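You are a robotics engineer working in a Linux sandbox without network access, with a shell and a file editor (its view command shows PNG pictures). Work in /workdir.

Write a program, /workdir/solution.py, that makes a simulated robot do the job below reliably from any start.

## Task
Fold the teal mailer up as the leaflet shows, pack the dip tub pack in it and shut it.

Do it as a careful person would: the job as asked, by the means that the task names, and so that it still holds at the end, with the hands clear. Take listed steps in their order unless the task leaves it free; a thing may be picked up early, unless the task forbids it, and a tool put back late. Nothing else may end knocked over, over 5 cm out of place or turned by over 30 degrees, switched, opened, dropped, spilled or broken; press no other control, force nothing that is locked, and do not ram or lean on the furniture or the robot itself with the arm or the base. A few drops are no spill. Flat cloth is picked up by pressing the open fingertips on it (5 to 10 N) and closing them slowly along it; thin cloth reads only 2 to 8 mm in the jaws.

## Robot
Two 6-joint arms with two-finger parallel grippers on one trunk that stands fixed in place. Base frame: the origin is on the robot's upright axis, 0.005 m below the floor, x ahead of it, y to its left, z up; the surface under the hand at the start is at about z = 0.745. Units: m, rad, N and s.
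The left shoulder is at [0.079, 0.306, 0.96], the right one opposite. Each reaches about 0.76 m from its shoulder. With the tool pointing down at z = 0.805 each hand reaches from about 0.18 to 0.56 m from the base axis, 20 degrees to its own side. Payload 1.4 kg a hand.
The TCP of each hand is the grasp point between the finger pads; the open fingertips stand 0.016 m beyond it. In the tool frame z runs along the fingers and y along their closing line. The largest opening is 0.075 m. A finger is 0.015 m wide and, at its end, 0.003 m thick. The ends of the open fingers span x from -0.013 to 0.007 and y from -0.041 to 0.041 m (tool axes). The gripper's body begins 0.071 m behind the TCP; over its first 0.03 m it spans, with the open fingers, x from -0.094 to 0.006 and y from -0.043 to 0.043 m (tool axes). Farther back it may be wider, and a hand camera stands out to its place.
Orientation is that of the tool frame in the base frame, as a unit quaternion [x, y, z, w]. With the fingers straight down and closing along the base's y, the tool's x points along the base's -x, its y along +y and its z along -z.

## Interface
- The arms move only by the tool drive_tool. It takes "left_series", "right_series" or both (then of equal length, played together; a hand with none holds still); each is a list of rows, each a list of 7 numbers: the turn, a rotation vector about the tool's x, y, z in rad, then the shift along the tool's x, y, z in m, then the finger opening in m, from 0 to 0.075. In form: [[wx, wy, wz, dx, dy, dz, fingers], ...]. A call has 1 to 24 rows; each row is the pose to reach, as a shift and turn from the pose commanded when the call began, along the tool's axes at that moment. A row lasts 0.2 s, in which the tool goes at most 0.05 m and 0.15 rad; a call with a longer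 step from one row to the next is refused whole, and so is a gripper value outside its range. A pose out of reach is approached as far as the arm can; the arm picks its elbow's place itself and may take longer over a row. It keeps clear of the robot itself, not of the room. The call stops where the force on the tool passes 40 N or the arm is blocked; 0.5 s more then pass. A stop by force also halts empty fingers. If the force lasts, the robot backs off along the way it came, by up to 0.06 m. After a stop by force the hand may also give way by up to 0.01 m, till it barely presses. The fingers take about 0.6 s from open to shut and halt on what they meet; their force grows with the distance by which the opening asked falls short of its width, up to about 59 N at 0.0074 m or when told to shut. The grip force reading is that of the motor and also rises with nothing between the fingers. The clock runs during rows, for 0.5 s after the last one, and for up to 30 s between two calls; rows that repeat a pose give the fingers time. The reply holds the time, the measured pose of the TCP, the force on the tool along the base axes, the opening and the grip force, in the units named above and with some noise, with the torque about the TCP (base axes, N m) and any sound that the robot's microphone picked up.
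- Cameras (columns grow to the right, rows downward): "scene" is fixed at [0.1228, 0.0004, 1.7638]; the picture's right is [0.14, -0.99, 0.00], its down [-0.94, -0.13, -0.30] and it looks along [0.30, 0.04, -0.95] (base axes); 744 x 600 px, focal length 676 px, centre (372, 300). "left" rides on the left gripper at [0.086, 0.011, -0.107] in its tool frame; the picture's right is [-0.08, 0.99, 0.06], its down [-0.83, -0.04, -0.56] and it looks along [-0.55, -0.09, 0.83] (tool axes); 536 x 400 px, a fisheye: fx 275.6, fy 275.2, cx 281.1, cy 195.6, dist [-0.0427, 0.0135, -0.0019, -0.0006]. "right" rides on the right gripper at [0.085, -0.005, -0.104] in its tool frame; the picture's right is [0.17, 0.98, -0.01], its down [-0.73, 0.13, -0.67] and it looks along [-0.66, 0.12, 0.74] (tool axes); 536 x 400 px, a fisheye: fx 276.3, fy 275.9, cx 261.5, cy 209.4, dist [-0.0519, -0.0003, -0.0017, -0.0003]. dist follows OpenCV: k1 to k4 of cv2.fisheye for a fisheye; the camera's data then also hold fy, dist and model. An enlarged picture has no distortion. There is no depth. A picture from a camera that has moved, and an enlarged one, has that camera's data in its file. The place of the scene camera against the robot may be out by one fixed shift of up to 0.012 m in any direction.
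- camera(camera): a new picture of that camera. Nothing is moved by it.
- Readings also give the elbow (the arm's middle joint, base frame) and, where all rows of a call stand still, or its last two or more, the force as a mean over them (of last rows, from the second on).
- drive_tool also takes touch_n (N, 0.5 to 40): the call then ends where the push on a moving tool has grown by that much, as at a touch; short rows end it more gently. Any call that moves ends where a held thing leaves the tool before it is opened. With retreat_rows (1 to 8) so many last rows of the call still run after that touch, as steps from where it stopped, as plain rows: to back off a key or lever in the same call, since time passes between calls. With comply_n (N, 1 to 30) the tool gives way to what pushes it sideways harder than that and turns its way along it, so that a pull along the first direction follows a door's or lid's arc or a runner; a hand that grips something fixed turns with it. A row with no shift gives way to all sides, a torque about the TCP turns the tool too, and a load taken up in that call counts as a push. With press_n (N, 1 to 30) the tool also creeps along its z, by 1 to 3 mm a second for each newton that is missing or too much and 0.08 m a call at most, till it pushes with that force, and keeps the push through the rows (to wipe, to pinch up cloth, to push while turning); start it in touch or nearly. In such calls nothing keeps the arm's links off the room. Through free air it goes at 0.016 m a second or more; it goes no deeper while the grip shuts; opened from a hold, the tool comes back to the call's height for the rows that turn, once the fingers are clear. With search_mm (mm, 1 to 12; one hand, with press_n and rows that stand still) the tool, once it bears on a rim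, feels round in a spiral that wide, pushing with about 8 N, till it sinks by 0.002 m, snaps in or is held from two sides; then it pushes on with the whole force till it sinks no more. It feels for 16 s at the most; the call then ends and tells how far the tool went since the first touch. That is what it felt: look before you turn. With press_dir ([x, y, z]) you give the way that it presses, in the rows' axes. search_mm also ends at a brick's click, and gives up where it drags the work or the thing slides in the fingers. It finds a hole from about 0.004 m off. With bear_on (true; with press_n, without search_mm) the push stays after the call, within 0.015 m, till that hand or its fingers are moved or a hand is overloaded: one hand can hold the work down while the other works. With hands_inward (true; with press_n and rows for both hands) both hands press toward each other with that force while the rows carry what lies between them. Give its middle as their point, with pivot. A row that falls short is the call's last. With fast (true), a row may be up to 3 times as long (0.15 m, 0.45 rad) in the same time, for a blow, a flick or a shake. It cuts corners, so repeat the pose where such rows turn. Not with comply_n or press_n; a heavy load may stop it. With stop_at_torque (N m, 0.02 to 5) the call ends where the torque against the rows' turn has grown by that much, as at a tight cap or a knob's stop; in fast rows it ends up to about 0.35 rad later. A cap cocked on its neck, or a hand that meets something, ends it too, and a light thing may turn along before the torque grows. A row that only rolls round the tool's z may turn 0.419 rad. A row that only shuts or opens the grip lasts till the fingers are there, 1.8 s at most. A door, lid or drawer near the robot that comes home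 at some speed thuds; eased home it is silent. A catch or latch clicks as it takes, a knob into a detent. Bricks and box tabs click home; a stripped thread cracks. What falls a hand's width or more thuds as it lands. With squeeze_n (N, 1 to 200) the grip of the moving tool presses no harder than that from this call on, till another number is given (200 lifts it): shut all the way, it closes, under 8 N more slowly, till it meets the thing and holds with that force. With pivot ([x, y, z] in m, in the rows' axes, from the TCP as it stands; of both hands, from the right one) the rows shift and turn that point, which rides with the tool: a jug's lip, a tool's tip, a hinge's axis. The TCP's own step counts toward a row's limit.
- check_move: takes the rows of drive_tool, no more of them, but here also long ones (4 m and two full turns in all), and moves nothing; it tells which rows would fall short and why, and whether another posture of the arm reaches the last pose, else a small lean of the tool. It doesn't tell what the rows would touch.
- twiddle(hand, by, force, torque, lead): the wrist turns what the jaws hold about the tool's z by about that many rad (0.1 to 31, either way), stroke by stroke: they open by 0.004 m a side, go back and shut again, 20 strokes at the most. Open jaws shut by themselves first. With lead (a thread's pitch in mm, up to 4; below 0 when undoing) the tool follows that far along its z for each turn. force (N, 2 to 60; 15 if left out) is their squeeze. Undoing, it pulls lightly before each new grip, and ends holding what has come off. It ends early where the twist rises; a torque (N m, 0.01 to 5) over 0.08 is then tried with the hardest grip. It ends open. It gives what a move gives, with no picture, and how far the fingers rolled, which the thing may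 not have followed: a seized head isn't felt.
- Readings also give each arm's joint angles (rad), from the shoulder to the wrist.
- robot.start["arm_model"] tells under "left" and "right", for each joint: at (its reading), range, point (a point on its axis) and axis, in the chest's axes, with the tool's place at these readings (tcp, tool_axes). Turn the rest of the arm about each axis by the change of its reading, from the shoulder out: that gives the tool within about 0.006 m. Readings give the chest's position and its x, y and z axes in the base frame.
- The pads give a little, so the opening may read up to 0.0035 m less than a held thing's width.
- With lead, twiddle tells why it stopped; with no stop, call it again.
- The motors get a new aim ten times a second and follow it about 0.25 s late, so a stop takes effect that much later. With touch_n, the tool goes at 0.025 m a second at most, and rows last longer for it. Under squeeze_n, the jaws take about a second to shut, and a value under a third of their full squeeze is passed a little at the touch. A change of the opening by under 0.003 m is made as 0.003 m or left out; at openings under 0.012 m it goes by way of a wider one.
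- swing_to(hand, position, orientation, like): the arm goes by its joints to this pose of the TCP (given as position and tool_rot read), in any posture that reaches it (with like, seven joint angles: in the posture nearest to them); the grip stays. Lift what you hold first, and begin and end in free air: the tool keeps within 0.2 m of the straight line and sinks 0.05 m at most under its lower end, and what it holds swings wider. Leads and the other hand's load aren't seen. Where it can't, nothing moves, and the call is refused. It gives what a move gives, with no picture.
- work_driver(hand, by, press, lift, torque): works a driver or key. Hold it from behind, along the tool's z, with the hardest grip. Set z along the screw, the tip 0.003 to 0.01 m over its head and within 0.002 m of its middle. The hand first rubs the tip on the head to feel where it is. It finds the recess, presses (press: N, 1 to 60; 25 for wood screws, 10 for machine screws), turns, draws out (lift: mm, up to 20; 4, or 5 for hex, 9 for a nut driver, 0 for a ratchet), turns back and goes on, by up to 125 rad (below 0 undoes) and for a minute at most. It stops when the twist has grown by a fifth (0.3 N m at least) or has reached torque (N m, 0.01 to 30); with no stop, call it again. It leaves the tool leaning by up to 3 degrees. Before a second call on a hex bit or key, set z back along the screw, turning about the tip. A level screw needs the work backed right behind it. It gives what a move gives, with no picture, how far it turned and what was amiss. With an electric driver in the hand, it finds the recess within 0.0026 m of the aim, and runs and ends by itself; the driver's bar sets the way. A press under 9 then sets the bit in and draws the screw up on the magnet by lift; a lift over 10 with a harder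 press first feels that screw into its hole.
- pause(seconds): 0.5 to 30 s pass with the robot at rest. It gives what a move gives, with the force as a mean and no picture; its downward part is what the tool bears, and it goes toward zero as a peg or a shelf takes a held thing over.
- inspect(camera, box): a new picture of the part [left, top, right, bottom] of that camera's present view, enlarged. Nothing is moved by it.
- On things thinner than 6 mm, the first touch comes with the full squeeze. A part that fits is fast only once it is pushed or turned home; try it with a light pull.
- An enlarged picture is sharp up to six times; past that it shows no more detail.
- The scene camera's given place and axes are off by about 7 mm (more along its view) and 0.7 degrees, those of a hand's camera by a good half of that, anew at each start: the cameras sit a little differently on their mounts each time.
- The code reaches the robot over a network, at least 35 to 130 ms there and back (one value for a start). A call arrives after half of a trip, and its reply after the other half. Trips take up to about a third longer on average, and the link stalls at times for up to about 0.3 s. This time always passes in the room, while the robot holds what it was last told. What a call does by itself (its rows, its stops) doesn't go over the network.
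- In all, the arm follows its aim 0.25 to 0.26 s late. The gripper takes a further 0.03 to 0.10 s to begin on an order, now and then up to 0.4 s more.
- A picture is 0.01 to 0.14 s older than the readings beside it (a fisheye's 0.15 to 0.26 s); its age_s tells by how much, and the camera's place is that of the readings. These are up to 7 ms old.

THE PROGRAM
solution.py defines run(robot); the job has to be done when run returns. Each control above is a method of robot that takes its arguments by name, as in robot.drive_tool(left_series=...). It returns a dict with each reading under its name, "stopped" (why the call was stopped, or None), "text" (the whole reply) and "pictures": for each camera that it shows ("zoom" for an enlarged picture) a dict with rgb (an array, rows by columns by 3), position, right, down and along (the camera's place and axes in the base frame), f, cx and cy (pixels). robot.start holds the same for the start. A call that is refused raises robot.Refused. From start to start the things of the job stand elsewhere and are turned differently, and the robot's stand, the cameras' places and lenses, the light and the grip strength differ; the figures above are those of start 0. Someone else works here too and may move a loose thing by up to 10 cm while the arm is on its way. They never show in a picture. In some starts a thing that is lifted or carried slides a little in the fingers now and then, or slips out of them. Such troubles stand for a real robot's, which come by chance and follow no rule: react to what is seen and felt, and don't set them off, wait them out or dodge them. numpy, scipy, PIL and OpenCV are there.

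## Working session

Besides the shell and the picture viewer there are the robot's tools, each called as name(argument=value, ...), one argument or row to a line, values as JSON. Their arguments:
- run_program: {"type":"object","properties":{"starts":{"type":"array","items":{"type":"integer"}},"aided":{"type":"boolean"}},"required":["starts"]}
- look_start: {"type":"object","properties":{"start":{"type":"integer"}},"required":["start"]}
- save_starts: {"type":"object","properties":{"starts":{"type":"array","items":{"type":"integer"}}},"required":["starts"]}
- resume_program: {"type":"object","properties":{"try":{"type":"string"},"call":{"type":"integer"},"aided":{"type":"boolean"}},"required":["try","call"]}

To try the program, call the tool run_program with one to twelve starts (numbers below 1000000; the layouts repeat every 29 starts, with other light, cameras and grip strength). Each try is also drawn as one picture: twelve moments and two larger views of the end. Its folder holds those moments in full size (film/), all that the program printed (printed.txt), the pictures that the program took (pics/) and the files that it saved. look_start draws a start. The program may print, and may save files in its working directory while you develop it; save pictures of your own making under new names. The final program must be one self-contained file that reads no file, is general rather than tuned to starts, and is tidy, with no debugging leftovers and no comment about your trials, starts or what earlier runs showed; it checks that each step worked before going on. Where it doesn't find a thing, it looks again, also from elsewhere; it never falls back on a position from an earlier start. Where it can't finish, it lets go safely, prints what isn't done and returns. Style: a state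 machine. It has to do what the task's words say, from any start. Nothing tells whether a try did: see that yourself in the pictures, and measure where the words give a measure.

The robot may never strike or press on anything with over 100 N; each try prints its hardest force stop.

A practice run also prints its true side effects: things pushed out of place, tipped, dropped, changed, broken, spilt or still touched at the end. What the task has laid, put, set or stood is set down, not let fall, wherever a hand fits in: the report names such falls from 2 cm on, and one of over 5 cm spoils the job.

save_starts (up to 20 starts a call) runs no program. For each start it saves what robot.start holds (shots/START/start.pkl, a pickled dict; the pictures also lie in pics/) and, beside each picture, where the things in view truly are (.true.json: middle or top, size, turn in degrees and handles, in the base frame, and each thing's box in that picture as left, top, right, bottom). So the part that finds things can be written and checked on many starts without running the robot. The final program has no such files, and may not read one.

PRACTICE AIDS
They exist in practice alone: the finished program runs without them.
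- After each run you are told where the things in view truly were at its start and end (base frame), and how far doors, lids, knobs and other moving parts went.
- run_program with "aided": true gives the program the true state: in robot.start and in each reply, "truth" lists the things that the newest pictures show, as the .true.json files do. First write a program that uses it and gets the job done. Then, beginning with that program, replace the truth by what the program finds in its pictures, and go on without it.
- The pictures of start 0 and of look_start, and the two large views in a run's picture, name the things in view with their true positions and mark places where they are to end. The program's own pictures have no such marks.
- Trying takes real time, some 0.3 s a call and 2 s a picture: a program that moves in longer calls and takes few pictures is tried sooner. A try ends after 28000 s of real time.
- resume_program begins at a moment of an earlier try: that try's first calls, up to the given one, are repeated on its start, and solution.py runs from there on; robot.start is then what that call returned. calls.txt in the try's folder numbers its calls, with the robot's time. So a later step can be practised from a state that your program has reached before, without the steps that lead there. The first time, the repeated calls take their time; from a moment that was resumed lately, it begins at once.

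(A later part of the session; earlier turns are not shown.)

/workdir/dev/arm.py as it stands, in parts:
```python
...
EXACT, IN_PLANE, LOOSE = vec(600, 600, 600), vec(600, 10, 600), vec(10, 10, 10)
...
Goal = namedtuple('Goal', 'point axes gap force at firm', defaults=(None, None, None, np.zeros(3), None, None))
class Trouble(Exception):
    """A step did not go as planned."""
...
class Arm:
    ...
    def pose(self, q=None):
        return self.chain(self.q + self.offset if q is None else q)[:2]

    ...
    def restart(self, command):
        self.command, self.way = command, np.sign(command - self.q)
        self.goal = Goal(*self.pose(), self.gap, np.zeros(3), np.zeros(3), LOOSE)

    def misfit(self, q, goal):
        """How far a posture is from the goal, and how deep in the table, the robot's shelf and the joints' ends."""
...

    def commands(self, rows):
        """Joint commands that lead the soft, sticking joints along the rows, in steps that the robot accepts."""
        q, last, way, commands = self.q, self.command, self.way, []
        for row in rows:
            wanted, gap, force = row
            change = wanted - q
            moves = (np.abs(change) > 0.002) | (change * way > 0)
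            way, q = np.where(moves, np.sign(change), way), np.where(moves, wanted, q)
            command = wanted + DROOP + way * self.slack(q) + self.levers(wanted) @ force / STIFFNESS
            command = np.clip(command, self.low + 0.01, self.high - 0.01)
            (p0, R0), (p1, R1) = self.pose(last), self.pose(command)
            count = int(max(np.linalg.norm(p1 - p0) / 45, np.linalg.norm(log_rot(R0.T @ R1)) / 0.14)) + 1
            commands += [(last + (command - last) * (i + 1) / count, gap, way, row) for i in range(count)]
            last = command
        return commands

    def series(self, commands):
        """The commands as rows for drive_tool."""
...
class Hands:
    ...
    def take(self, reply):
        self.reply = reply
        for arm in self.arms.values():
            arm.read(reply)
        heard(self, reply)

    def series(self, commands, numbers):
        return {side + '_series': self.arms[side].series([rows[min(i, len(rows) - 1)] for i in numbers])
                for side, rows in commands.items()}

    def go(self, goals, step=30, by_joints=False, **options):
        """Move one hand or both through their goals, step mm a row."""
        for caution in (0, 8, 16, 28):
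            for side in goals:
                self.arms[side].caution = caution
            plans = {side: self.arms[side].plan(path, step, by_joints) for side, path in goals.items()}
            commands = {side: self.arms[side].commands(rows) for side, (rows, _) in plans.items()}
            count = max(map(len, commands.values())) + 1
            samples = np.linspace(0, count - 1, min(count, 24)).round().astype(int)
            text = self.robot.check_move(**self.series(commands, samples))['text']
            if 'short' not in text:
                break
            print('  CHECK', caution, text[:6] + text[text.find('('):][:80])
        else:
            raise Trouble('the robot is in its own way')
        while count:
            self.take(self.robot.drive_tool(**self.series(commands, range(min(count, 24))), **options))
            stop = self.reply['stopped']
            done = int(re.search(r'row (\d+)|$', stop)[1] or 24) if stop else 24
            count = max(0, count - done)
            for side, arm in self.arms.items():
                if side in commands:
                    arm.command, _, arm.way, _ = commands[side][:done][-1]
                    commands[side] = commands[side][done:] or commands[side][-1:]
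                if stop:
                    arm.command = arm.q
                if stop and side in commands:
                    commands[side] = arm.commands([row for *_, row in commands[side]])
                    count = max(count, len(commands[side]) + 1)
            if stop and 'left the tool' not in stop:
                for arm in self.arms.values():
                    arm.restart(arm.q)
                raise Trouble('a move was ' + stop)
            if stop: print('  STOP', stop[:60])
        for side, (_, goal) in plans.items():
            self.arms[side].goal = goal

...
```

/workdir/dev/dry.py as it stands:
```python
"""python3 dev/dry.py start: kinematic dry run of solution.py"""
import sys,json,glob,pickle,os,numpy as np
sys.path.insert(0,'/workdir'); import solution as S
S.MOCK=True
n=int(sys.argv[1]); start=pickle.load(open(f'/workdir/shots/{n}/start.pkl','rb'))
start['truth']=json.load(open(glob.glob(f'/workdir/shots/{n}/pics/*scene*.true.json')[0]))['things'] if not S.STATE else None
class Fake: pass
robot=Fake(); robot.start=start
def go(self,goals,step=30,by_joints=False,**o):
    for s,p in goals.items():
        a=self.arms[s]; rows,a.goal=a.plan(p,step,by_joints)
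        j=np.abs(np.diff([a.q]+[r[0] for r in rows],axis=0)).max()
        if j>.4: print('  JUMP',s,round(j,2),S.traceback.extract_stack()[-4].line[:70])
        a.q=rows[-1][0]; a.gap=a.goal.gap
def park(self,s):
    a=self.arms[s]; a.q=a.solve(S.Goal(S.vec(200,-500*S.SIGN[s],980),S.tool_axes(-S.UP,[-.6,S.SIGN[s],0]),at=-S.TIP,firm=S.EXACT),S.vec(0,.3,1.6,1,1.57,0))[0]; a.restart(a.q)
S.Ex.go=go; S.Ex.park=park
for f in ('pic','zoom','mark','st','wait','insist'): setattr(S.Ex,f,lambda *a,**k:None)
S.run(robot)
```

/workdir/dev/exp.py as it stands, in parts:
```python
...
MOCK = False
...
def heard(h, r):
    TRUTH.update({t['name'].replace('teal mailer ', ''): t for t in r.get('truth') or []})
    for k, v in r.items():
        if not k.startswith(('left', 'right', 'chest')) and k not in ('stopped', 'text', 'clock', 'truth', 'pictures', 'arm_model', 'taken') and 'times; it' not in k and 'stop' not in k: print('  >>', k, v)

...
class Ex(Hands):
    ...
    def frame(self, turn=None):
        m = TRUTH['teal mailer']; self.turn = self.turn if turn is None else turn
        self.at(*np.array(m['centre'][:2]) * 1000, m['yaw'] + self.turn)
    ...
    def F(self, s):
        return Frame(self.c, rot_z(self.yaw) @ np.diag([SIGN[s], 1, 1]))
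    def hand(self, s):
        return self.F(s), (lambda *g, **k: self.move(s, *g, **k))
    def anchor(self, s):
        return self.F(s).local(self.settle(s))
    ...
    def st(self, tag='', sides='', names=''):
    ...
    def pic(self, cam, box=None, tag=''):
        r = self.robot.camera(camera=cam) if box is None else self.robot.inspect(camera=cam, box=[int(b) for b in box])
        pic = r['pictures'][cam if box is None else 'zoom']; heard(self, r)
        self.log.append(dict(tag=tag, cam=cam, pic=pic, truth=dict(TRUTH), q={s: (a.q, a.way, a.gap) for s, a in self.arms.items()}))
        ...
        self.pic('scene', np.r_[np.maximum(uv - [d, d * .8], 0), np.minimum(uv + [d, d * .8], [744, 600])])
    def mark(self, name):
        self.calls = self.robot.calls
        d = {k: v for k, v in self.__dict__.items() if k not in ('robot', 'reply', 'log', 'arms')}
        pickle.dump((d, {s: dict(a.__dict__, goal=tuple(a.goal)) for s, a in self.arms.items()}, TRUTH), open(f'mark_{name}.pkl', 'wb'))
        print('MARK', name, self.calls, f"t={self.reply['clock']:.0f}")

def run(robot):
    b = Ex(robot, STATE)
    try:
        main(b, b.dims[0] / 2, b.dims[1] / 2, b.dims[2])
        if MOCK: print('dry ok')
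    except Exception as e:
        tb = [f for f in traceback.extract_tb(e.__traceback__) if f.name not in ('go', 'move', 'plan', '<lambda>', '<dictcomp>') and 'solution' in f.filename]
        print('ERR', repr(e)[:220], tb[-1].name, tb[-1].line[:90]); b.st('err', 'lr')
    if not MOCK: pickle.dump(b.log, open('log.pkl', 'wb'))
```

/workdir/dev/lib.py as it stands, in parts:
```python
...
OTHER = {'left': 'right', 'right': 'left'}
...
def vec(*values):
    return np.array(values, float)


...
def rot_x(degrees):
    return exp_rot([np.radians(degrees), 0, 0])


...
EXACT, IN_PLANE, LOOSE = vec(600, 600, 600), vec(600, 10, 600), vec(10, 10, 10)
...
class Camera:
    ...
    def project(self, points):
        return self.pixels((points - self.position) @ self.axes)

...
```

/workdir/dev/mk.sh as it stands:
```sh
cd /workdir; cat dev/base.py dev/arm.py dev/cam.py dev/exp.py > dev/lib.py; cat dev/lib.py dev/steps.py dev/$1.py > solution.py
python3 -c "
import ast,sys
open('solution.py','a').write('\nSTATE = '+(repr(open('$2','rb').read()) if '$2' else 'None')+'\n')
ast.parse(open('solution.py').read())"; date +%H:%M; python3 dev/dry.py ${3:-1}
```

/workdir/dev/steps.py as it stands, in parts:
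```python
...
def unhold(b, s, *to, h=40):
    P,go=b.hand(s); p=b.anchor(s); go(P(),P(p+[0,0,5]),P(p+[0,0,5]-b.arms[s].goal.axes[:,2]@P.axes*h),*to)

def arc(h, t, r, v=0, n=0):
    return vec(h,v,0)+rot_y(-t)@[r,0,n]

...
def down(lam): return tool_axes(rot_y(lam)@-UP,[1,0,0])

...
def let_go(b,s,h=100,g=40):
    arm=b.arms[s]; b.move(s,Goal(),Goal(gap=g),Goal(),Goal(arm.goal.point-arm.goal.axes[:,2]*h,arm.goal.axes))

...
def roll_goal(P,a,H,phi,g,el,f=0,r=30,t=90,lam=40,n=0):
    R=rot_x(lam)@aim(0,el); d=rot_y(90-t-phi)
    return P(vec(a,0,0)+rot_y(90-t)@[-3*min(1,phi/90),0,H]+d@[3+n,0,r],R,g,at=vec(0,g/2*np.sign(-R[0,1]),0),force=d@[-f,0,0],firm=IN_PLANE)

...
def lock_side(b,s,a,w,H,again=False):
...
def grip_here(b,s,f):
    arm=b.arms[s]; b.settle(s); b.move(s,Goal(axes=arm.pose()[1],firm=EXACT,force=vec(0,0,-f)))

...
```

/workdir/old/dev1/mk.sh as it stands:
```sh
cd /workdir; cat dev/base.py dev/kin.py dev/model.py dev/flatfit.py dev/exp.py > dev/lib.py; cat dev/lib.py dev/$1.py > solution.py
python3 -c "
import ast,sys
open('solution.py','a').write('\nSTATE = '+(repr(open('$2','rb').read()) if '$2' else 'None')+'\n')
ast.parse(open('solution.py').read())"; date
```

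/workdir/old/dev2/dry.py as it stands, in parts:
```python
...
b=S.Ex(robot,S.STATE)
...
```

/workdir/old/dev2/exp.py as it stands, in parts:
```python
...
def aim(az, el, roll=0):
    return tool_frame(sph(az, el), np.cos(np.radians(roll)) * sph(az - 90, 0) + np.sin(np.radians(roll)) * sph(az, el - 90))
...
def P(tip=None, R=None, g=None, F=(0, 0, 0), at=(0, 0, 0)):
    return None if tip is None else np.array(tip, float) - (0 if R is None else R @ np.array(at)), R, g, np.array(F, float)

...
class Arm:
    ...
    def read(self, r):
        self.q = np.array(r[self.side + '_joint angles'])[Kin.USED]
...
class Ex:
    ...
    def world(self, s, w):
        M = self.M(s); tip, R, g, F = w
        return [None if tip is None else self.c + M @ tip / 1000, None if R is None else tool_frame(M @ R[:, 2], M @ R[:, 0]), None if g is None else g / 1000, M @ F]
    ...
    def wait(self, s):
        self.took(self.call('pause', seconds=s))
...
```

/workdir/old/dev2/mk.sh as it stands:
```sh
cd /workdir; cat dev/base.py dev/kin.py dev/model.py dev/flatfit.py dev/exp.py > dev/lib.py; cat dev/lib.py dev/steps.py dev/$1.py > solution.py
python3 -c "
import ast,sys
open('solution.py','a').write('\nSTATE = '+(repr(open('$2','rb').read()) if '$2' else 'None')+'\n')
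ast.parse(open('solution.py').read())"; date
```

resume_program(
  try="051_start1",
  call=96,
  aided=true,
)

```text
start 1: the program ran to its end; ended at 294 s after 84 calls; force stops 0; side effects: tub mailer left front ear is still touched; tub mailer left back ear is still touched; picture: runs/059_start1/film.png
truly, at the start (base frame, m): teal mailer middle [0.304, 0.076, 0.737], turned -93.0 degrees; dip tub pack middle [0.604, -0.197, 0.756], turned 151.0 degrees; teal mailer inside top [0.308, 0.076, 0.738], turned -93.0 degrees; teal mailer left outer wall middle [0.311, 0.199, 0.737], turned to -0.0 degrees (shut 90.0, open 0.0); teal mailer left front ear middle [0.234, 0.195, 0.737], turned to -0.0 degrees (shut 90.0, open 0.0); teal mailer left wall top middle [0.313, 0.229, 0.737], turned to 0.0 degrees (shut 90.0, open 0.0); teal mailer left back ear middle [0.387, 0.187, 0.737], turned to 0.0 degrees (shut 90.0, open 0.0); teal mailer left inner wall middle [0.314, 0.259, 0.737], turned to 0.0 degrees (shut 90.0, open 0.0); teal mailer front wall middle [0.227, 0.08, 0.737], turned to -0.0 degrees (shut 90.0, open 0.0); teal mailer back wall middle [0.382, 0.072, 0.737], turned to -0.0 degrees (shut 90.0, open 0.0); teal mailer left lid wing middle [0.465, 0.171, 0.737], turned to 0.0 degrees (shut 90.0, open 0.0); teal mailer lid middle [0.459, 0.068, 0.737], turned to -0.0 degrees (shut 90.0, open 0.0); teal mailer right outer wall middle [0.298, -0.047, 0.737], turned to -0.0 degrees (shut 90.0, open 0.0); teal mailer right front ear middle [0.221, -0.035, 0.737], turned to -0.0 degrees (shut 90.0, open 0.0); teal mailer right back ear middle [0.375, -0.043, 0.737], turned to 0.0 degrees (shut 90.0, open 0.0); teal mailer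 right wall top middle [0.296, -0.077, 0.737], turned to 0.0 degrees (shut 90.0, open 0.0)
truly, at the end (base frame, m): teal mailer middle [0.388, -0.002, 0.737], turned -96.0 degrees; dip tub pack middle [0.604, -0.197, 0.756], turned 151.0 degrees; teal mailer inside top [0.392, -0.002, 0.738], turned -96.0 degrees; teal mailer left front ear middle [0.367, 0.093, 0.764], turned to 92.0 degrees (shut 90.0, open 0.0); teal mailer left back ear middle [0.428, 0.088, 0.765], turned to 87.3 degrees (shut 90.0, open 0.0); teal mailer right inner wall middle [0.377, -0.109, 0.802], turned to 36.6 degrees (shut 90.0, open 0.0); teal mailer left outer wall middle [0.4, 0.119, 0.747], turned to 22.3 degrees (shut 90.0, open 0.0); teal mailer right front ear middle [0.348, -0.091, 0.764], turned to 89.3 degrees (shut 90.0, open 0.0); teal mailer right wall top middle [0.375, -0.131, 0.782], turned to 53.8 degrees (shut 90.0, open 0.0); teal mailer left wall top middle [0.403, 0.147, 0.759], turned to 1.3 degrees (shut 90.0, open 0.0); teal mailer right outer wall middle [0.377, -0.114, 0.758], turned to 50.4 degrees (shut 90.0, open 0.0); teal mailer left lid wing middle [0.458, 0.096, 0.84], turned to -0.3 degrees (shut 90.0, open 0.0); teal mailer right back ear middle [0.409, -0.097, 0.765], turned to 88.5 degrees (shut 90.0, open 0.0); teal mailer front wall middle [0.335, 0.004, 0.764], turned to 86.2 degrees (shut 90.0, open 0.0); teal mailer left inner wall middle [0.406, 0.174, 0.771], turned to 1.3 degrees (shut 90.0, open 0.0); teal mailer back wall middle [0.441, -0.007, 0.764], turned to 84.9 degrees (shut 90.0, open 0.0)
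truly, parts that move: teal mailer left outer wall turns from 90 (shut) to 0 (open) degrees: -0 at the start, -0.2 to 51.7 on the way, 22.3 at the end; teal mailer left front ear turns from 90 (shut) to 0 (open) degrees: -0 at the start, -0 to 157.7 on the way, 92 at the end; teal mailer left wall top turns from 90 (shut) to 0 (open) degrees: 0 at the start, 0 to 8.4 on the way, 1.3 at the end; teal mailer left back ear turns from 90 (shut) to 0 (open) degrees: 0 at the start, -0.9 to 161.4 on the way, 87.3 at the end; teal mailer left inner wall turns from 90 (shut) to 0 (open) degrees: 0 at the start, 0 to 7.2 on the way, 1.3 at the end; teal mailer front wall turns from 90 (shut) to 0 (open) degrees: -0 at the start, -2.2 to 106.5 on the way, 86.2 at the end; teal mailer back wall turns from 90 (shut) to 0 (open) degrees: -0 at the start, -0 to 136.3 on the way, 84.9 at the end; teal mailer left lid wing turns from 90 (shut) to 0 (open) degrees: 0 at the start, -0.3 to 0.8 on the way, -0.3 at the end
lifted m[4 -1 16]-90/17 F=72 
under r[197 -22 3] e[2 -2 -2] F[-1 0 0] m[0 -3 0]-90 B=70 F=90 Ri=4 Ro=7 Rt=4 
set r[148 -19 76] e[3 1 -1] F[-2 0 -1] m[0 0 0]-90 Ri=7 Ro=52 Rt=8 
set m[0 0 0]-90 Ri=1 Ro=23 Rt=1 
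front held r[34 -45 17] e[-1 7 -1] F[1 -2 -1] g2.1 m[-1 8 0]-92 F=86 
pre l[124 -66 32] e[0 0 0] F[0 0 -1] m[0 0 0]-92 
90 l[102 -14 32] e[3 4 0] F[-2 0 0] m[2 1 0]-92 Lfe=82 
150 l[61 -32 32] e[0 -3 0] F[-1 -1 0] m[2 1 0]-92 Lfe=158 
rest m[2 1 0]-92 Lfe=94 
pre l[113 76 18] e[-1 -2 -2] F[1 0 1] m[0 0 0]-92 
90 l[102 25 18] e[3 -2 -2] F[-2 1 -1] m[-2 -5 0]-91 B=78 Lbe=87 
150 l[67 33 21] e[1 1 1] F[-2 2 -2] m[-1 -4 0]-91 B=70 Lbe=161 
rest m[-1 -4 0]-91 B=70 Lbe=96 
lifted m[0 -5 18]-92/20 F=68 
under l[197 -20 4] e[2 0 -1] F[-1 0 0] m[2 -6 0]-92 B=70 F=88 Li=3 Lo=6 Lt=3 
set l[148 -19 77] e[3 1 0] F[-1 0 0] m[0 0 0]-92 Li=7 Lo=52 Lt=8 
set m[0 0 0]-92 Li=1 Lo=23 Lt=1 
MARK lears 151 t=256
comb l[91 1 52] e[1 1 0] F[-1 0 -1] m[0 0 0]-92 B=85 F=88 Lbe=91 
comb l[91 1 51] e[1 1 -1] F[0 0 -5] m[0 0 0]-92 B=85 F=88 
combed l[91 1 51] e[1 1 -1] F[0 0 -5] m[0 0 0]-92 B=85 F=88 
MARK comb 159 t=266
70 r[132 -2 81] e[1 -2 -2] F[-1 0 0] g0.8 m[0 0 0]-91 Ri=4 Ro=66 Rt=5 
0 r[98 -3 83] e[-1 -3 -1] F[-2 1 -2] g30.2 m[0 0 0]-92 Ri=4 Ro=87 Rt=5 
MARK rup 168 t=282
60 r[71 -4 69] e[2 -4 -3] F[-2 1 -4] g40.4 m[-1 0 0]-92 Rfe=101 Ri=11 Ro=91 Rt=57 
90 r[61 -2 55] e[-2 -2 -2] F[1 0 -2] g40.5 m[-1 0 0]-92 B=85 F=88 Rfe=98 Ri=10 Ro=91 Rt=87 
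135 r[69 5 38] e[-1 5 3] F[2 -1 -1] g28.1 m[-1 0 0]-92 Rbe=91 Rfe=92 Ri=43 Ro=89 Rt=95 
170 r[79 7 34] e[-6 7 9] F[0 0 -1] g16.5 m[-1 0 0]-92 Rbe=89 Rfe=90 Ri=67 Ro=89 Rt=94 
shut r[87 7 34] e[-6 7 10] F[0 1 -3] g15.9 m[-1 0 0]-92 B=85 F=88 Ri=68 Ro=89 Rt=93 
open r[93 -43 79] e[-2 2 2] F[0 0 0] g30.2 m[2 -7 0]-96 Lbe=87 Ri=37 Ro=50 Rt=54 
MARK rside 180 t=294
```

```bash
cd /workdir
python3 - <<'E'
s=open('/workdir/dev/exp.py').read()
s=s.replace("    def mark(self, name):","""    def peek(self, cam, at, rad):
        self.pic(cam); c = Camera(self.log[-1]['pic']); X = self.F('right').world(at)
        uv = c.project(X); d = rad * c.focal[0] / np.linalg.norm(X - c.position)
        self.pic(cam, np.r_[np.maximum(uv - [d, d * .75], 0), np.minimum(uv + [d, d * .75], [536, 400])])
    def mark(self, name):""")
s=s.replace("    if not MOCK: pickle.dump(b.log, open('log.pkl', 'wb'))","""    if not MOCK: pickle.dump(b.log, open('log.pkl', 'wb'))""")
open('/workdir/dev/exp.py','w').write(s)
s=open('/workdir/dev/dry.py').read().replace("'pic','zoom'","'pic','peek','zoom'"); open('/workdir/dev/dry.py','w').write(s)
E
cat > dev/e19.py <<'E'
def main(b, a, w, H):
    d=a,w,H; s='right'; P,go=b.hand(s); W=lambda *x,**k: roll_goal(P,a,H,*x,**k); nm='F B Rt Ri Ro'
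    go(W(30,40,60,2),W(60,40,65,2),step=6); lock_side(b,'right',*d); print(b.reply['right_gripper_force']); b.mark('shut')
    L,gol=b.hand('left'); unhold(b,'left'); gol(L([20,10,75],aim(0,45,40),0)); b.peek('left',(a-20,0,8),50); b.mark('peek')
    go(*[P(vec(a-6,0,H-30),gap=22)]*2); go(P(vec(a-8,0,H-45),gap=26,force=[2,0,-3])); b.st('deep',s,nm)
    go(*[P(gap=0)]*4); b.st('shut2',s,nm); print(b.reply['right_gripper_force']);b.peek('left',(a-20,0,8),50)
E
sh dev/mk.sh e19 runs/059_start1/mark_rup.pkl
```

```text
10:16
0.1
0.1
dry ok
```

resume_program(
  try="059_start1",
  call=168,
  aided=true,
)

```text
start 1: the program ran to its end; ended at 301 s after 24 calls; force stops 0; side effects: tub mailer right side is still touched; tub mailer right inner is still touched; tub mailer left dust is still touched; picture: runs/060_start1/film.png
truly, at the start (base frame, m): teal mailer middle [0.304, 0.076, 0.737], turned -93.0 degrees; dip tub pack middle [0.604, -0.197, 0.756], turned 151.0 degrees; teal mailer inside top [0.308, 0.076, 0.738], turned -93.0 degrees; teal mailer left outer wall middle [0.311, 0.199, 0.737], turned to -0.0 degrees (shut 90.0, open 0.0); teal mailer left front ear middle [0.234, 0.195, 0.737], turned to -0.0 degrees (shut 90.0, open 0.0); teal mailer left wall top middle [0.313, 0.229, 0.737], turned to 0.0 degrees (shut 90.0, open 0.0); teal mailer left back ear middle [0.387, 0.187, 0.737], turned to 0.0 degrees (shut 90.0, open 0.0); teal mailer left inner wall middle [0.314, 0.259, 0.737], turned to 0.0 degrees (shut 90.0, open 0.0); teal mailer front wall middle [0.227, 0.08, 0.737], turned to -0.0 degrees (shut 90.0, open 0.0); teal mailer back wall middle [0.382, 0.072, 0.737], turned to -0.0 degrees (shut 90.0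, open 0.0); teal mailer left lid wing middle [0.465, 0.171, 0.737], turned to 0.0 degrees (shut 90.0, open 0.0); teal mailer lid middle [0.459, 0.068, 0.737], turned to -0.0 degrees (shut 90.0, open 0.0); teal mailer right outer wall middle [0.298, -0.047, 0.737], turned to -0.0 degrees (shut 90.0, open 0.0); teal mailer right front ear middle [0.221, -0.035, 0.737], turned to -0.0 degrees (shut 90.0, open 0.0); teal mailer right back ear middle [0.375, -0.043, 0.737], turned to 0.0 degrees (shut 90.0, open 0.0); teal mailer right wall top middle [0.296, -0.077, 0.737], turned to 0.0 degrees (shut 90.0, open 0.0)
truly, at the end (base frame, m): teal mailer middle [0.402, -0.009, 0.738], turned -96.0 degrees; dip tub pack middle [0.604, -0.197, 0.756], turned 151.0 degrees; teal mailer inside top [0.406, -0.009, 0.739], turned -96.0 degrees; teal mailer right outer wall middle [0.393, -0.104, 0.765], turned to 90.0 degrees (shut 90.0, open 0.0); teal mailer right inner wall middle [0.393, -0.098, 0.768], turned to 111.4 degrees (shut 90.0, open 0.0); teal mailer right front ear middle [0.36, -0.098, 0.767], turned to 89.5 degrees (shut 90.0, open 0.0); teal mailer right wall top middle [0.393, -0.101, 0.793], turned to 68.6 degrees (shut 90.0, open 0.0); teal mailer right back ear middle [0.425, -0.104, 0.767], turned to 89.5 degrees (shut 90.0, open 0.0); teal mailer left back ear middle [0.444, 0.08, 0.766], turned to 90.4 degrees (shut 90.0, open 0.0); teal mailer left front ear middle [0.379, 0.087, 0.766], turned to 88.9 degrees (shut 90.0, open 0.0); teal mailer lid middle [0.474, -0.016, 0.839], turned to -6.9 degrees (shut 90.0, open 0.0); teal mailer back wall middle [0.457, -0.014, 0.764], turned to 81.5 degrees (shut 90.0, open 0.0); teal mailer front wall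 middle [0.347, -0.003, 0.764], turned to 81.5 degrees (shut 90.0, open 0.0); teal mailer left lid wing middle [0.492, 0.086, 0.836], turned to -23.6 degrees (shut 90.0, open 0.0); teal mailer left outer wall middle [0.414, 0.112, 0.747], turned to 21.4 degrees (shut 90.0, open 0.0); teal mailer right lid wing middle [0.464, -0.119, 0.839], turned to 0.0 degrees (shut 90.0, open 0.0)
truly, parts that move: teal mailer left outer wall turns from 90 (shut) to 0 (open) degrees: -0 at the start, -0 to 51.7 on the way, 21.4 at the end; teal mailer left front ear turns from 90 (shut) to 0 (open) degrees: -0 at the start, -0 to 157.7 on the way, 88.9 at the end; teal mailer left wall top turns from 90 (shut) to 0 (open) degrees: 0 at the start, 0 to 8.4 on the way, 1.3 at the end; teal mailer left back ear turns from 90 (shut) to 0 (open) degrees: 0 at the start, 0 to 161.4 on the way, 90.4 at the end; teal mailer left inner wall turns from 90 (shut) to 0 (open) degrees: 0 at the start, 0 to 7.2 on the way, 1.4 at the end; teal mailer front wall turns from 90 (shut) to 0 (open) degrees: -0 at the start, -0 to 89.7 on the way, 81.5 at the end; teal mailer back wall turns from 90 (shut) to 0 (open) degrees: -0 at the start, -0 to 84.9 on the way, 81.5 at the end; teal mailer left lid wing turns from 90 (shut) to 0 (open) degrees: 0 at the start, -23.6 to 0.8 on the way, -23.6 at the end
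90 r[62 -2 56] e[-1 -2 -1] F[0 1 -3] g40.5 m[-1 0 0]-92 B=85 F=88 Ri=10 Ro=91 Rt=87 
135 r[69 5 39] e[-1 5 4] F[2 -1 -1] g29.7 m[-1 0 0]-92 Rbe=92 Rfe=93 Ri=44 Ro=89 Rt=94 
170 r[80 6 34] e[-5 6 9] F[0 -1 1] g16.5 m[-1 0 0]-92 Rbe=89 Rfe=89 Ri=67 Ro=89 Rt=94 
shut r[88 6 33] e[-5 6 9] F[0 0 0] g16.1 m[-1 0 0]-92 B=85 F=88 Ri=68 Ro=89 Rt=93 
51.3
MARK shut 178 t=291
MARK peek 184 t=295
deep r[99 0 5] e[11 0 -3] F[1 -2 0] g26.1 m[16 13 0]-101 B=81 F=81 Lfe=89 Lw=-8 Ri=91 Ro=89 Rt=73 
shut2 r[98 3 8] e[10 3 -1] F[-1 -3 4] g8.9 m[9 7 1]-96 B=82 F=82 Lw=-24 lid=-7 Ri=111 Ro=90 Rt=69 
51.2
```

```bash
cd /workdir && ls runs/060_start1 runs/060_start1/pics && cat dev/mont.py && python3 dev/mont.py view/a.jpg 2 1 runs/060_start1/pics/*.png
```

```text
runs/060_start1:
calls.txt
film
film.png
log.pkl
mark_peek.pkl
mark_shut.pkl
pics
printed.txt
solution.py

runs/060_start1/pics:
217_left.json
217_left.png
218_zoom.json
218_zoom.png
226_left.json
226_left.png
227_zoom.json
227_zoom.png
import sys
from PIL import Image, ImageDraw
def mont(out, files, cols=2, scale=1.0):
    ims=[Image.open(f).convert('RGB') for f in files]
    w=int(max(i.width for i in ims)*scale); h=int(max(i.height for i in ims)*scale)
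    rows=(len(ims)+cols-1)//cols
    W=Image.new('RGB',(w*cols,h*rows))
    for j,(im,f) in enumerate(zip(ims,files)):
        im=im.resize((int(im.width*scale),int(im.height*scale)),Image.LANCZOS)
        ImageDraw.Draw(im).text((4,4),f.split('/')[-1],fill=(255,255,0))
        W.paste(im,(w*(j%cols),h*(j//cols)))
    W.save(out,quality=90)
if __name__=='__main__':
    mont(sys.argv[1],sys.argv[4:],int(sys.argv[2]),float(sys.argv[3]))
```

View /workdir/view/a.jpg

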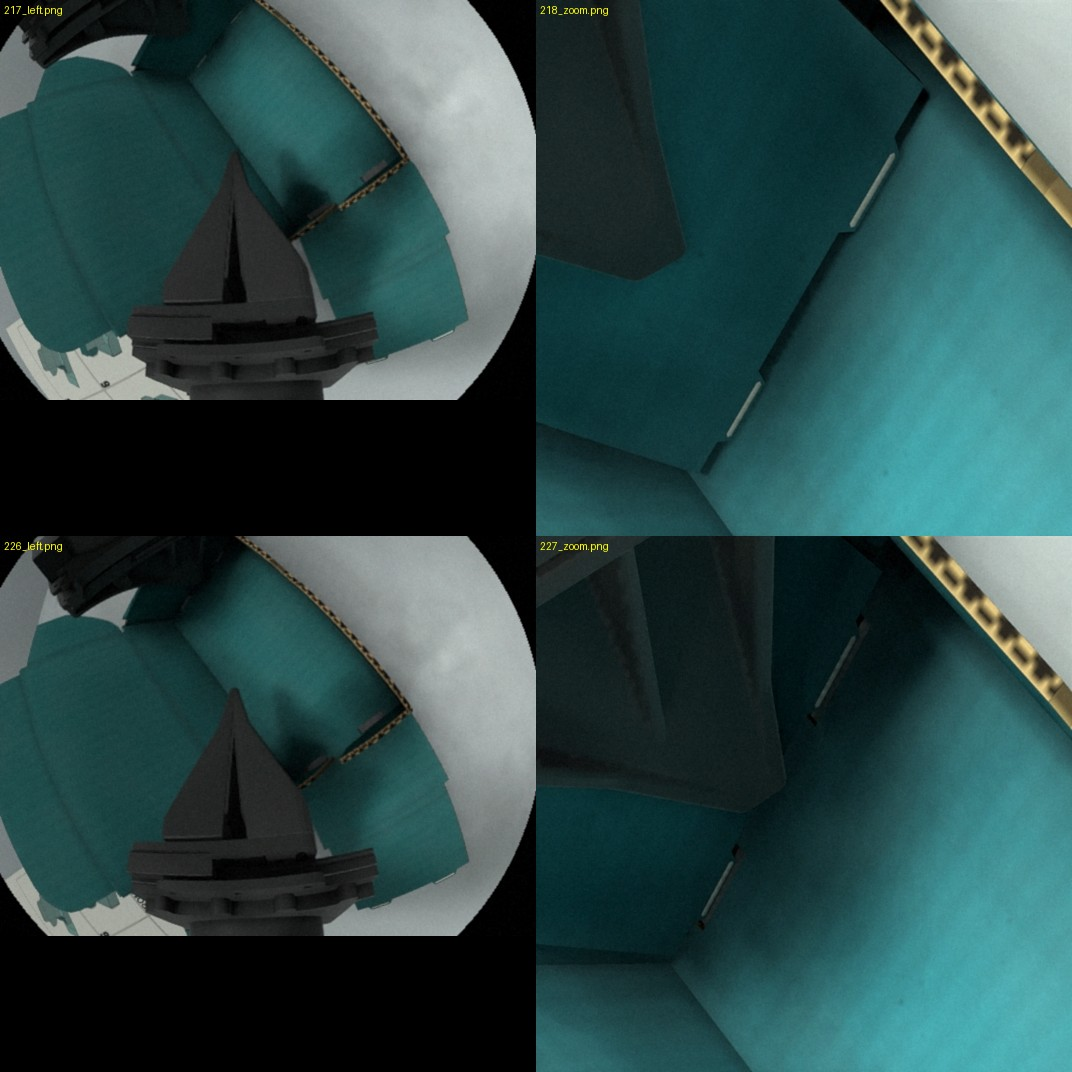

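```bash
cd /workdir
cat > dev/e19.py <<'E'
def main(b, a, w, H):
    d=a,w,H; s='right'; P,go=b.hand(s); W=lambda *x,**k: roll_goal(P,a,H,*x,**k); nm='F B Rt Ri Ro'
    R=lambda el: rot_x(40)@aim(0,el); out=lambda g: vec(0,g/2*np.sign(R(90)[0,1]),0)
    G=lambda z,g,el=92,n=0: P(vec(a+1.5+n,0,z),R(el),g,at=out(g),firm=IN_PLANE)
    go(G(30,34,88),G(30,34,88)); go(G(11,36,90,1),step=6); b.st('deep',s,nm)
    go(G(11,26),G(11,18),G(11,10),P(gap=0),P()); b.st('shut2',s,nm)
    go(P(gap=8),P(gap=8),P(gap=11),P(gap=11)); b.st('ease',s,nm); b.mark('ease')
    let_go(b,s,70,30); b.st('open',s,nm); b.mark('rside')
E
sh dev/mk.sh e19 runs/060_start1/mark_shut.pkl
```

```text
10:25
dry ok
```

resume_program(
  try="060_start1",
  call=178,
  aided=true,
)

```text
start 1: the program ran to its end; ended at 302 s after 11 calls; force stops 0; side effects: tub mailer left front ear is still touched; picture: runs/061_start1/film.png
truly, at the start (base frame, m): teal mailer middle [0.304, 0.076, 0.737], turned -93.0 degrees; dip tub pack middle [0.604, -0.197, 0.756], turned 151.0 degrees; teal mailer inside top [0.308, 0.076, 0.738], turned -93.0 degrees; teal mailer left outer wall middle [0.311, 0.199, 0.737], turned to -0.0 degrees (shut 90.0, open 0.0); teal mailer left front ear middle [0.234, 0.195, 0.737], turned to -0.0 degrees (shut 90.0, open 0.0); teal mailer left wall top middle [0.313, 0.229, 0.737], turned to 0.0 degrees (shut 90.0, open 0.0); teal mailer left back ear middle [0.387, 0.187, 0.737], turned to 0.0 degrees (shut 90.0, open 0.0); teal mailer left inner wall middle [0.314, 0.259, 0.737], turned to 0.0 degrees (shut 90.0, open 0.0); teal mailer front wall middle [0.227, 0.08, 0.737], turned to -0.0 degrees (shut 90.0, open 0.0); teal mailer back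 wall middle [0.382, 0.072, 0.737], turned to -0.0 degrees (shut 90.0, open 0.0); teal mailer left lid wing middle [0.465, 0.171, 0.737], turned to 0.0 degrees (shut 90.0, open 0.0); teal mailer lid middle [0.459, 0.068, 0.737], turned to -0.0 degrees (shut 90.0, open 0.0); teal mailer right outer wall middle [0.298, -0.047, 0.737], turned to -0.0 degrees (shut 90.0, open 0.0); teal mailer right front ear middle [0.221, -0.035, 0.737], turned to -0.0 degrees (shut 90.0, open 0.0); teal mailer right back ear middle [0.375, -0.043, 0.737], turned to 0.0 degrees (shut 90.0, open 0.0); teal mailer right wall top middle [0.296, -0.077, 0.737], turned to 0.0 degrees (shut 90.0, open 0.0)
truly, at the end (base frame, m): teal mailer middle [0.395, 0.0, 0.737], turned -92.0 degrees; dip tub pack middle [0.604, -0.197, 0.756], turned 151.0 degrees; teal mailer left front ear middle [0.368, 0.092, 0.764], turned to 95.0 degrees (shut 90.0, open 0.0); teal mailer left back ear middle [0.43, 0.092, 0.765], turned to 89.4 degrees (shut 90.0, open 0.0); teal mailer left outer wall middle [0.4, 0.121, 0.747], turned to 22.4 degrees (shut 90.0, open 0.0); teal mailer right front ear middle [0.36, -0.091, 0.764], turned to 89.5 degrees (shut 90.0, open 0.0); teal mailer right wall top middle [0.391, -0.093, 0.792], turned to 69.6 degrees (shut 90.0, open 0.0); teal mailer right inner wall middle [0.391, -0.089, 0.767], turned to 108.8 degrees (shut 90.0, open 0.0); teal mailer left wall top middle [0.401, 0.149, 0.759], turned to 1.3 degrees (shut 90.0, open 0.0); teal mailer right outer wall middle [0.391, -0.096, 0.764], turned to 89.8 degrees (shut 90.0, open 0.0); teal mailer left lid wing middle [0.461, 0.101, 0.84], turned to -0.7 degrees (shut 90.0, open 0.0); teal mailer front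 wall middle [0.342, 0.002, 0.764], turned to 85.7 degrees (shut 90.0, open 0.0); teal mailer left inner wall middle [0.402, 0.176, 0.771], turned to 1.3 degrees (shut 90.0, open 0.0); teal mailer right back ear middle [0.422, -0.094, 0.765], turned to 89.5 degrees (shut 90.0, open 0.0); teal mailer back wall middle [0.449, -0.002, 0.764], turned to 84.1 degrees (shut 90.0, open 0.0); teal mailer lid middle [0.456, -0.002, 0.84], turned to 0.0 degrees (shut 90.0, open 0.0)
truly, parts that move: teal mailer left outer wall turns from 90 (shut) to 0 (open) degrees: -0 at the start, -0 to 22.7 on the way, 22.4 at the end; teal mailer left front ear turns from 90 (shut) to 0 (open) degrees: -0 at the start, -0 to 97.7 on the way, 95 at the end; teal mailer left wall top turns from 90 (shut) to 0 (open) degrees: 0 at the start, 0 to 1.3 on the way, 1.3 at the end; teal mailer left back ear turns from 90 (shut) to 0 (open) degrees: 0 at the start, 0 to 92.6 on the way, 89.4 at the end; teal mailer left inner wall turns from 90 (shut) to 0 (open) degrees: 0 at the start, 0 to 1.4 on the way, 1.3 at the end; teal mailer front wall turns from 90 (shut) to 0 (open) degrees: -0 at the start, -0 to 87.8 on the way, 85.7 at the end; teal mailer back wall turns from 90 (shut) to 0 (open) degrees: -0 at the start, -0 to 85.1 on the way, 84.1 at the end; teal mailer left lid wing turns from 90 (shut) to 0 (open) degrees: 0 at the start, -0.7 to 0.3 on the way, -0.7 at the end
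deep r[96 3 13] e[-2 3 2] F[0 -1 1] g34.4 m[-1 0 0]-92 B=85 F=88 Ri=60 Ro=89 Rt=93 
  STOP stopped in row 3 (right hand): the held thing left the tool;
shut2 r[94 4 14] e[-3 4 3] F[0 -1 1] g8.5 m[-4 1 0]-92 B=84 F=87 Lfe=98 Ri=110 Ro=90 Rt=70 
ease r[98 1 12] e[0 1 1] F[0 0 1] g11.3 m[0 0 0]-92 B=84 F=86 Lbe=89 Lfe=95 Ri=108 Ro=90 Rt=70 
MARK ease 187 t=299
open r[92 -44 66] e[-3 1 1] F[0 0 0] g30.2 m[0 0 0]-92 B=84 F=86 Ri=109 Ro=90 Rt=70 
MARK rside 189 t=302
```

```bash
cd /workdir
tail -12 runs/061_start1/calls.txt | cut -c1-250; grep -il "click\|heard\|sound" runs/*/calls.txt
python3 - <<'E'
s=open('/workdir/dev/exp.py').read()
s=s.replace("    for k, v in r.items():\n        if not k.start","    for l in r.get('text', '').splitlines():\n        if re.search('click|thud|crack|heard|sound', l): print('  SOUND', l[:150])\n    for k, v in r.items():\n        if not k.start")
open('/workdir/dev/exp.py','w').write(s)
E
cat > dev/e19.py <<'E'
def main(b, a, w, H):
    d=a,w,H; s='right'; b.frame(); P,go=b.hand(s); nm='F B Rt Ri Ro'
    R=aim(0,70)
    G=lambda z,f=0: P(vec(a-5,-2,z),R,0,at=vec(-1,0,-1),force=[0,0,-f],firm=EXACT)
    go(P([a-5,-20,H+35]),G(H+20)); go(G(H+3,1),step=3); b.anchor(s); b.st('touch',s,nm)
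    for f in (5,10,15,20,25):
        go(P(force=[0,0,-f])); b.st(f'p{f}',s,nm)
    b.wait(5); unhold(b,s); b.st('off',s,nm); print(b.reply['text']); b.mark('pressed')
E
sh dev/mk.sh e19 runs/061_start1/mark_rside.pkl
```

```text
178 290.9 s drive_tool
179 290.9 s check_move
180 292.3 s drive_tool
181 292.4 s check_move
182 294.4 s drive_tool
183 294.5 s check_move
184 296.2 s drive_tool
185 297.3 s drive_tool
186 297.4 s check_move
187 299.4 s drive_tool
188 299.5 s check_move
189 301.7 s drive_tool
10:26
clock: 0.0
left_position: [0.2924, 0.16, 1.0056]
left_tool_rot: [0.002, 1.0, -0.004, -0.004]
left_force: [0.1, 0.3, 0.2]
left_moment: [-0.01, 0.0, 0.02]
left_grip_width: 0.075
left_gripper_force: 0.0
left_joint angles: [0.463, 0.152, 0.0, 1.562, 1.431, 1.559, 0.461]
left_elbow: [0.114, 0.273, 1.221]
right_position: [0.2647, -0.4582, 1.0011]
right_tool_rot: [0.004, 1.0, -0.005, -0.004]
right_force: [0.3, -0.6, 0.8]
right_moment: [0.03, 0.01, 0.01]
right_grip_width: 0.075
right_gripper_force: 0.1
right_joint angles: [-0.56, 0.089, 0.0, 1.649, 1.403, 1.583, -0.552]
right_elbow: [0.097, -0.323, 1.2229]
chest position: [-0.0, 0.0002, 0.96]
chest axes: [[1.0, -0.0002, 0.0], [0.0002, 1.0, 0.0], [0.0, 0.0, 1.0]]
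dry ok
```

resume_program(
  try="061_start1",
  call=189,
  aided=true,
)

```text
start 1: the program ran to its end; ended at 322 s after 17 calls; force stops 0; side effects: none; picture: runs/062_start1/film.png
truly, at the start (base frame, m): teal mailer middle [0.304, 0.076, 0.737], turned -93.0 degrees; dip tub pack middle [0.604, -0.197, 0.756], turned 151.0 degrees; teal mailer inside top [0.308, 0.076, 0.738], turned -93.0 degrees; teal mailer left outer wall middle [0.311, 0.199, 0.737], turned to -0.0 degrees (shut 90.0, open 0.0); teal mailer left front ear middle [0.234, 0.195, 0.737], turned to -0.0 degrees (shut 90.0, open 0.0); teal mailer left wall top middle [0.313, 0.229, 0.737], turned to 0.0 degrees (shut 90.0, open 0.0); teal mailer left back ear middle [0.387, 0.187, 0.737], turned to 0.0 degrees (shut 90.0, open 0.0); teal mailer left inner wall middle [0.314, 0.259, 0.737], turned to 0.0 degrees (shut 90.0, open 0.0); teal mailer front wall middle [0.227, 0.08, 0.737], turned to -0.0 degrees (shut 90.0, open 0.0); teal mailer back wall middle [0.382, 0.072, 0.737], turned to -0.0 degrees (shut 90.0, open 0.0); teal mailer left lid wing middle [0.465, 0.171, 0.737], turned to 0.0 degrees (shut 90.0, open 0.0); teal mailer lid middle [0.459, 0.068, 0.737], turned to -0.0 degrees (shut 90.0, open 0.0); teal mailer right outer wall middle [0.298, -0.047, 0.737], turned to -0.0 degrees (shut 90.0, open 0.0); teal mailer right front ear middle [0.221, -0.035, 0.737], turned to -0.0 degrees (shut 90.0, open 0.0); teal mailer right back ear middle [0.375, -0.043, 0.737], turned to 0.0 degrees (shut 90.0, open 0.0); teal mailer right wall top middle [0.296, -0.077, 0.737], turned to 0.0 degrees (shut 90.0, open 0.0)
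truly, at the end (base frame, m): teal mailer middle [0.389, 0.021, 0.737], turned -95.0 degrees; dip tub pack middle [0.604, -0.197, 0.756], turned 151.0 degrees; teal mailer inside top [0.392, 0.021, 0.738], turned -95.0 degrees; teal mailer left back ear middle [0.435, 0.108, 0.769], turned to 96.1 degrees (shut 90.0, open 0.0); teal mailer left front ear middle [0.353, 0.116, 0.77], turned to 93.6 degrees (shut 90.0, open 0.0); teal mailer right lid wing middle [0.465, -0.09, 0.835], turned to -1.4 degrees (shut 90.0, open 0.0); teal mailer left outer wall middle [0.4, 0.142, 0.747], turned to 22.0 degrees (shut 90.0, open 0.0); teal mailer right inner wall middle [0.377, -0.108, 0.779], turned to 63.8 degrees (shut 90.0, open 0.0); teal mailer back wall middle [0.448, 0.016, 0.763], turned to 71.3 degrees (shut 90.0, open 0.0); teal mailer front wall middle [0.325, 0.027, 0.76], turned to 60.9 degrees (shut 90.0, open 0.0); teal mailer right back ear middle [0.418, -0.075, 0.769], turned to 88.7 degrees (shut 90.0, open 0.0); teal mailer left wall top middle [0.402, 0.17, 0.759], turned to 1.2 degrees (shut 90.0, open 0.0); teal mailer right wall top middle [0.375, -0.126, 0.758], turned to 53.0 degrees (shut 90.0, open 0.0); teal mailer left lid wing middle [0.484, 0.117, 0.835], turned to -0.7 degrees (shut 90.0, open 0.0); teal mailer right outer wall middle [0.378, -0.1, 0.746], turned to 18.9 degrees (shut 90.0, open 0.0); teal mailer lid middle [0.474, 0.014, 0.835], turned to -1.6 degrees (shut 90.0, open 0.0)
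truly, parts that move: teal mailer left outer wall turns from 90 (shut) to 0 (open) degrees: -0 at the start, -0 to 22.6 on the way, 22 at the end; teal mailer left front ear turns from 90 (shut) to 0 (open) degrees: -0 at the start, -0 to 97.7 on the way, 93.6 at the end; teal mailer left wall top turns from 90 (shut) to 0 (open) degrees: 0 at the start, 0 to 1.3 on the way, 1.2 at the end; teal mailer left back ear turns from 90 (shut) to 0 (open) degrees: 0 at the start, 0 to 96.1 on the way, 96.1 at the end; teal mailer left inner wall turns from 90 (shut) to 0 (open) degrees: 0 at the start, 0 to 1.4 on the way, 1.3 at the end; teal mailer front wall turns from 90 (shut) to 0 (open) degrees: -0 at the start, -0 to 87.7 on the way, 60.9 at the end; teal mailer back wall turns from 90 (shut) to 0 (open) degrees: -0 at the start, -0 to 85.1 on the way, 71.3 at the end; teal mailer left lid wing turns from 90 (shut) to 0 (open) degrees: 0 at the start, -0.7 to 0 on the way, -0.7 at the end
touch r[88 13 68] e[0 0 0] F[-1 -1 -4] m[0 2 0]-91 B=82 F=83 Ri=109 Rw=-5 Ro=90 Rt=70 
p5 r[87 22 68] e[-1 10 0] F[0 -1 -4] m[0 3 0]-90 B=78 F=61 Rfe=86 Ri=62 Ro=51 Rt=48 
p10 r[94 18 61] e[7 5 -7] F[0 -1 -6] m[0 3 0]-89 B=77 F=61 Ri=62 Ro=50 Rt=49 
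p15 r[98 20 59] e[11 8 -9] F[0 -1 -9] m[0 3 0]-89 B=76 F=61 Ri=62 Ro=49 Rt=51 
p20 r[100 23 56] e[12 10 -12] F[0 -1 -13] m[0 3 0]-89 B=76 F=61 Ri=63 Ro=48 Rt=52 
p25 r[101 23 55] e[13 10 -13] F[0 -1 -18] m[0 3 0]-89 B=75 F=61 Rfe=83 Ri=63 Ro=47 Rt=52 
off r[119 23 96] e[1 0 -1] F[0 0 0] m[-21 -7 0]-95 B=71 F=61 Lbe=96 lid=-2 Rfe=79 Ri=64 Rw=-1 Ro=19 Rt=53 
clock: 321.5
left_position: [0.3956, 0.0744, 0.7793]
left_tool_rot: [-0.078, 0.87, -0.468, 0.132]
left_force: [-0.5, 1.1, 0.1]
left_moment: [-0.08, -0.03, -0.04]
left_grip_width: 0.0
left_gripper_force: 39.6
left_joint angles: [0.246, 0.705, 0.0, 2.286, -0.595, 0.799, 0.742]
left_elbow: [0.245, 0.2541, 1.1609]
right_position: [0.4134, -0.1254, 0.8505]
right_tool_rot: [0.037, 0.983, 0.182, -0.009]
right_force: [0.9, -0.1, -2.5]
right_moment: [-0.07, -0.08, -0.03]
right_grip_width: 0.0
right_gripper_force: 39.0
right_joint angles: [0.274, 0.62, 0.0, 1.585, 0.838, 1.218, 0.367]
right_elbow: [0.2269, -0.2531, 1.1751]
right joints allow a turn about the tool's z of: [1.745, -2.443]
chest position: [-0.0, 0.0002, 0.96]
chest axes: [[1.0, 0.0, 0.0], [0.0, 1.0, 0.0], [0.0, 0.0, 1.0]]
MARK pressed 206 t=322
```

```bash
cd /workdir
python3 - <<'E'
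s=open('/workdir/dev/arm.py').read()
old=s[s.index("        while count:\n"):s.index("        for side, (_, goal) in plans.items():")]
new='''        while count:
            self.take(self.robot.drive_tool(**self.series(commands, range(min(count, 24))), **options))
            stop = self.reply['stopped']
            done = int(re.search(r'row (\\d+)|$', stop)[1] or 24) if stop else 24
            count = max(0, count - done)
            for side, rows in commands.items():
                arm = self.arms[side]
                arm.command, _, arm.way, arm.row = rows[:done][-1]
                commands[side] = rows[done:] or rows[-1:]
            if stop and 'left the tool' not in stop:
                for arm in self.arms.values():
                    arm.restart(arm.q)
                raise Trouble('a move was ' + stop)
            if stop:
                print('  STOP', stop[:60])
                for side, arm in self.arms.items():
                    arm.command = arm.q
                    commands[side] = arm.commands([row for *_, row in commands.get(side, [[arm.row]])], arm.row[0])
                count = max(map(len, commands.values())) + 1
'''
s=s.replace(old,new)
s=s.replace("    def commands(self, rows):","    def commands(self, rows, q):").replace("q, last, way, commands = self.q, self.command, self.way, []","last, way, commands = self.command, self.way, []")
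s=s.replace("self.arms[side].commands(rows) for side","self.arms[side].commands(rows, self.arms[side].q) for side")
s=s.replace("        self.goal = Goal(*self.pose(), self.gap, np.zeros(3), np.zeros(3), LOOSE)\n","        self.goal = Goal(*self.pose(), self.gap, np.zeros(3), np.zeros(3), LOOSE)\n        self.row = self.q, self.gap, np.zeros(3)\n")
open('/workdir/dev/arm.py','w').write(s)
E
cat >> dev/steps.py <<'E'

def jaw_comb(b,s,a,w,H,f=5):
    P,go=b.hand(s); o=OTHER[s]; R=aim(0,40,-90); nm='B F'
    C=lambda z,g,f=0: P(vec(a-7,0,z),R,g,at=vec(6,0,-18),force=[0,0,-f],firm=EXACT)
    go(C(H+35,75)); go(C(H+8,75)); go(C(H+1,75,1),step=3); b.st('touch',s,nm); go(C(H,75,3)); let_go(b,o); b.st('alone',s,nm)
    go(*[C(H-(75-g)*.25,g,3) for g in range(71,34,-4)]); b.st('35',s,nm)
    go(*[C(H-(75-g)*.25,g,f) for g in range(31,18,-4)]); b.st('19',s,nm)
    grip_here(b,s,f); go(P(gap=24,force=[0,0,-f])); b.st('24',s,nm)

def roll_side(b,s,a,w,H,v=-20):
    P,go=b.hand(s); S=s[0].upper(); nm=f'{S}o {S}t {S}i B F'; W=lambda *x,**k: roll_goal(P,a,H,*x,**k)
    U=lambda t,r,el=35: P(arc(a,t,r,np.interp(t,[10,70],[v,0]),-4),aim(15,el),0)
    go(U(40,2*H+45),by_joints=True); go(U(8,2*H+25))
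    go(U(12,2*H-10),U(30,2*H-12),U(50,2*H-14),U(70,H+36,42),W(-20,15,50),W(0,30,55,1),step=8); b.st('0',s,nm); b.mark(s[0]+'up')
    go(W(30,40,60,2),W(60,40,65,2),W(90,40,68,2),W(112,36,75,2),W(135,30,82,2),step=6); b.st('135',s,nm)
    R=lambda el: rot_x(40)@aim(0,el); out=lambda g: vec(0,g/2*np.sign(R(90)[0,1]),0)
    G=lambda z,g,el=92,f=0: P(vec(a+1.5,0,z),R(el),g,at=out(g),force=[0,0,-f],firm=IN_PLANE)
    go(G(22,28,88,2),G(11,28,90,2),step=5); b.st('deep',s,nm); b.wait(3)
    go(G(11,22),G(11,16),G(11,10),P(gap=0)); b.st('shut',s,nm)
    go(P(gap=12),P(),P()); b.st('ease',s,nm); b.mark(s[0]+'ease')
    let_go(b,s,70,30); b.st('open',s,nm)
E
cat > dev/e19.py <<'E'
def main(b, a, w, H):
    d=a,w,H; b.frame(); P,go=b.hand('right')
    go(P(vec(35,-w,0)+rot_x(18)@vec(0,0,18),rot_x(18)@down(20),force=[0,0,-2],firm=EXACT)); b.st('','r','F'); b.frame()
    jaw_comb(b,'left',*d); b.frame(); b.mark('comb'); roll_side(b,'right',*d); b.mark('rside')
E
sh dev/mk.sh e19 runs/059_start1/mark_lears.pkl
```

```text
10:28
dry ok
```

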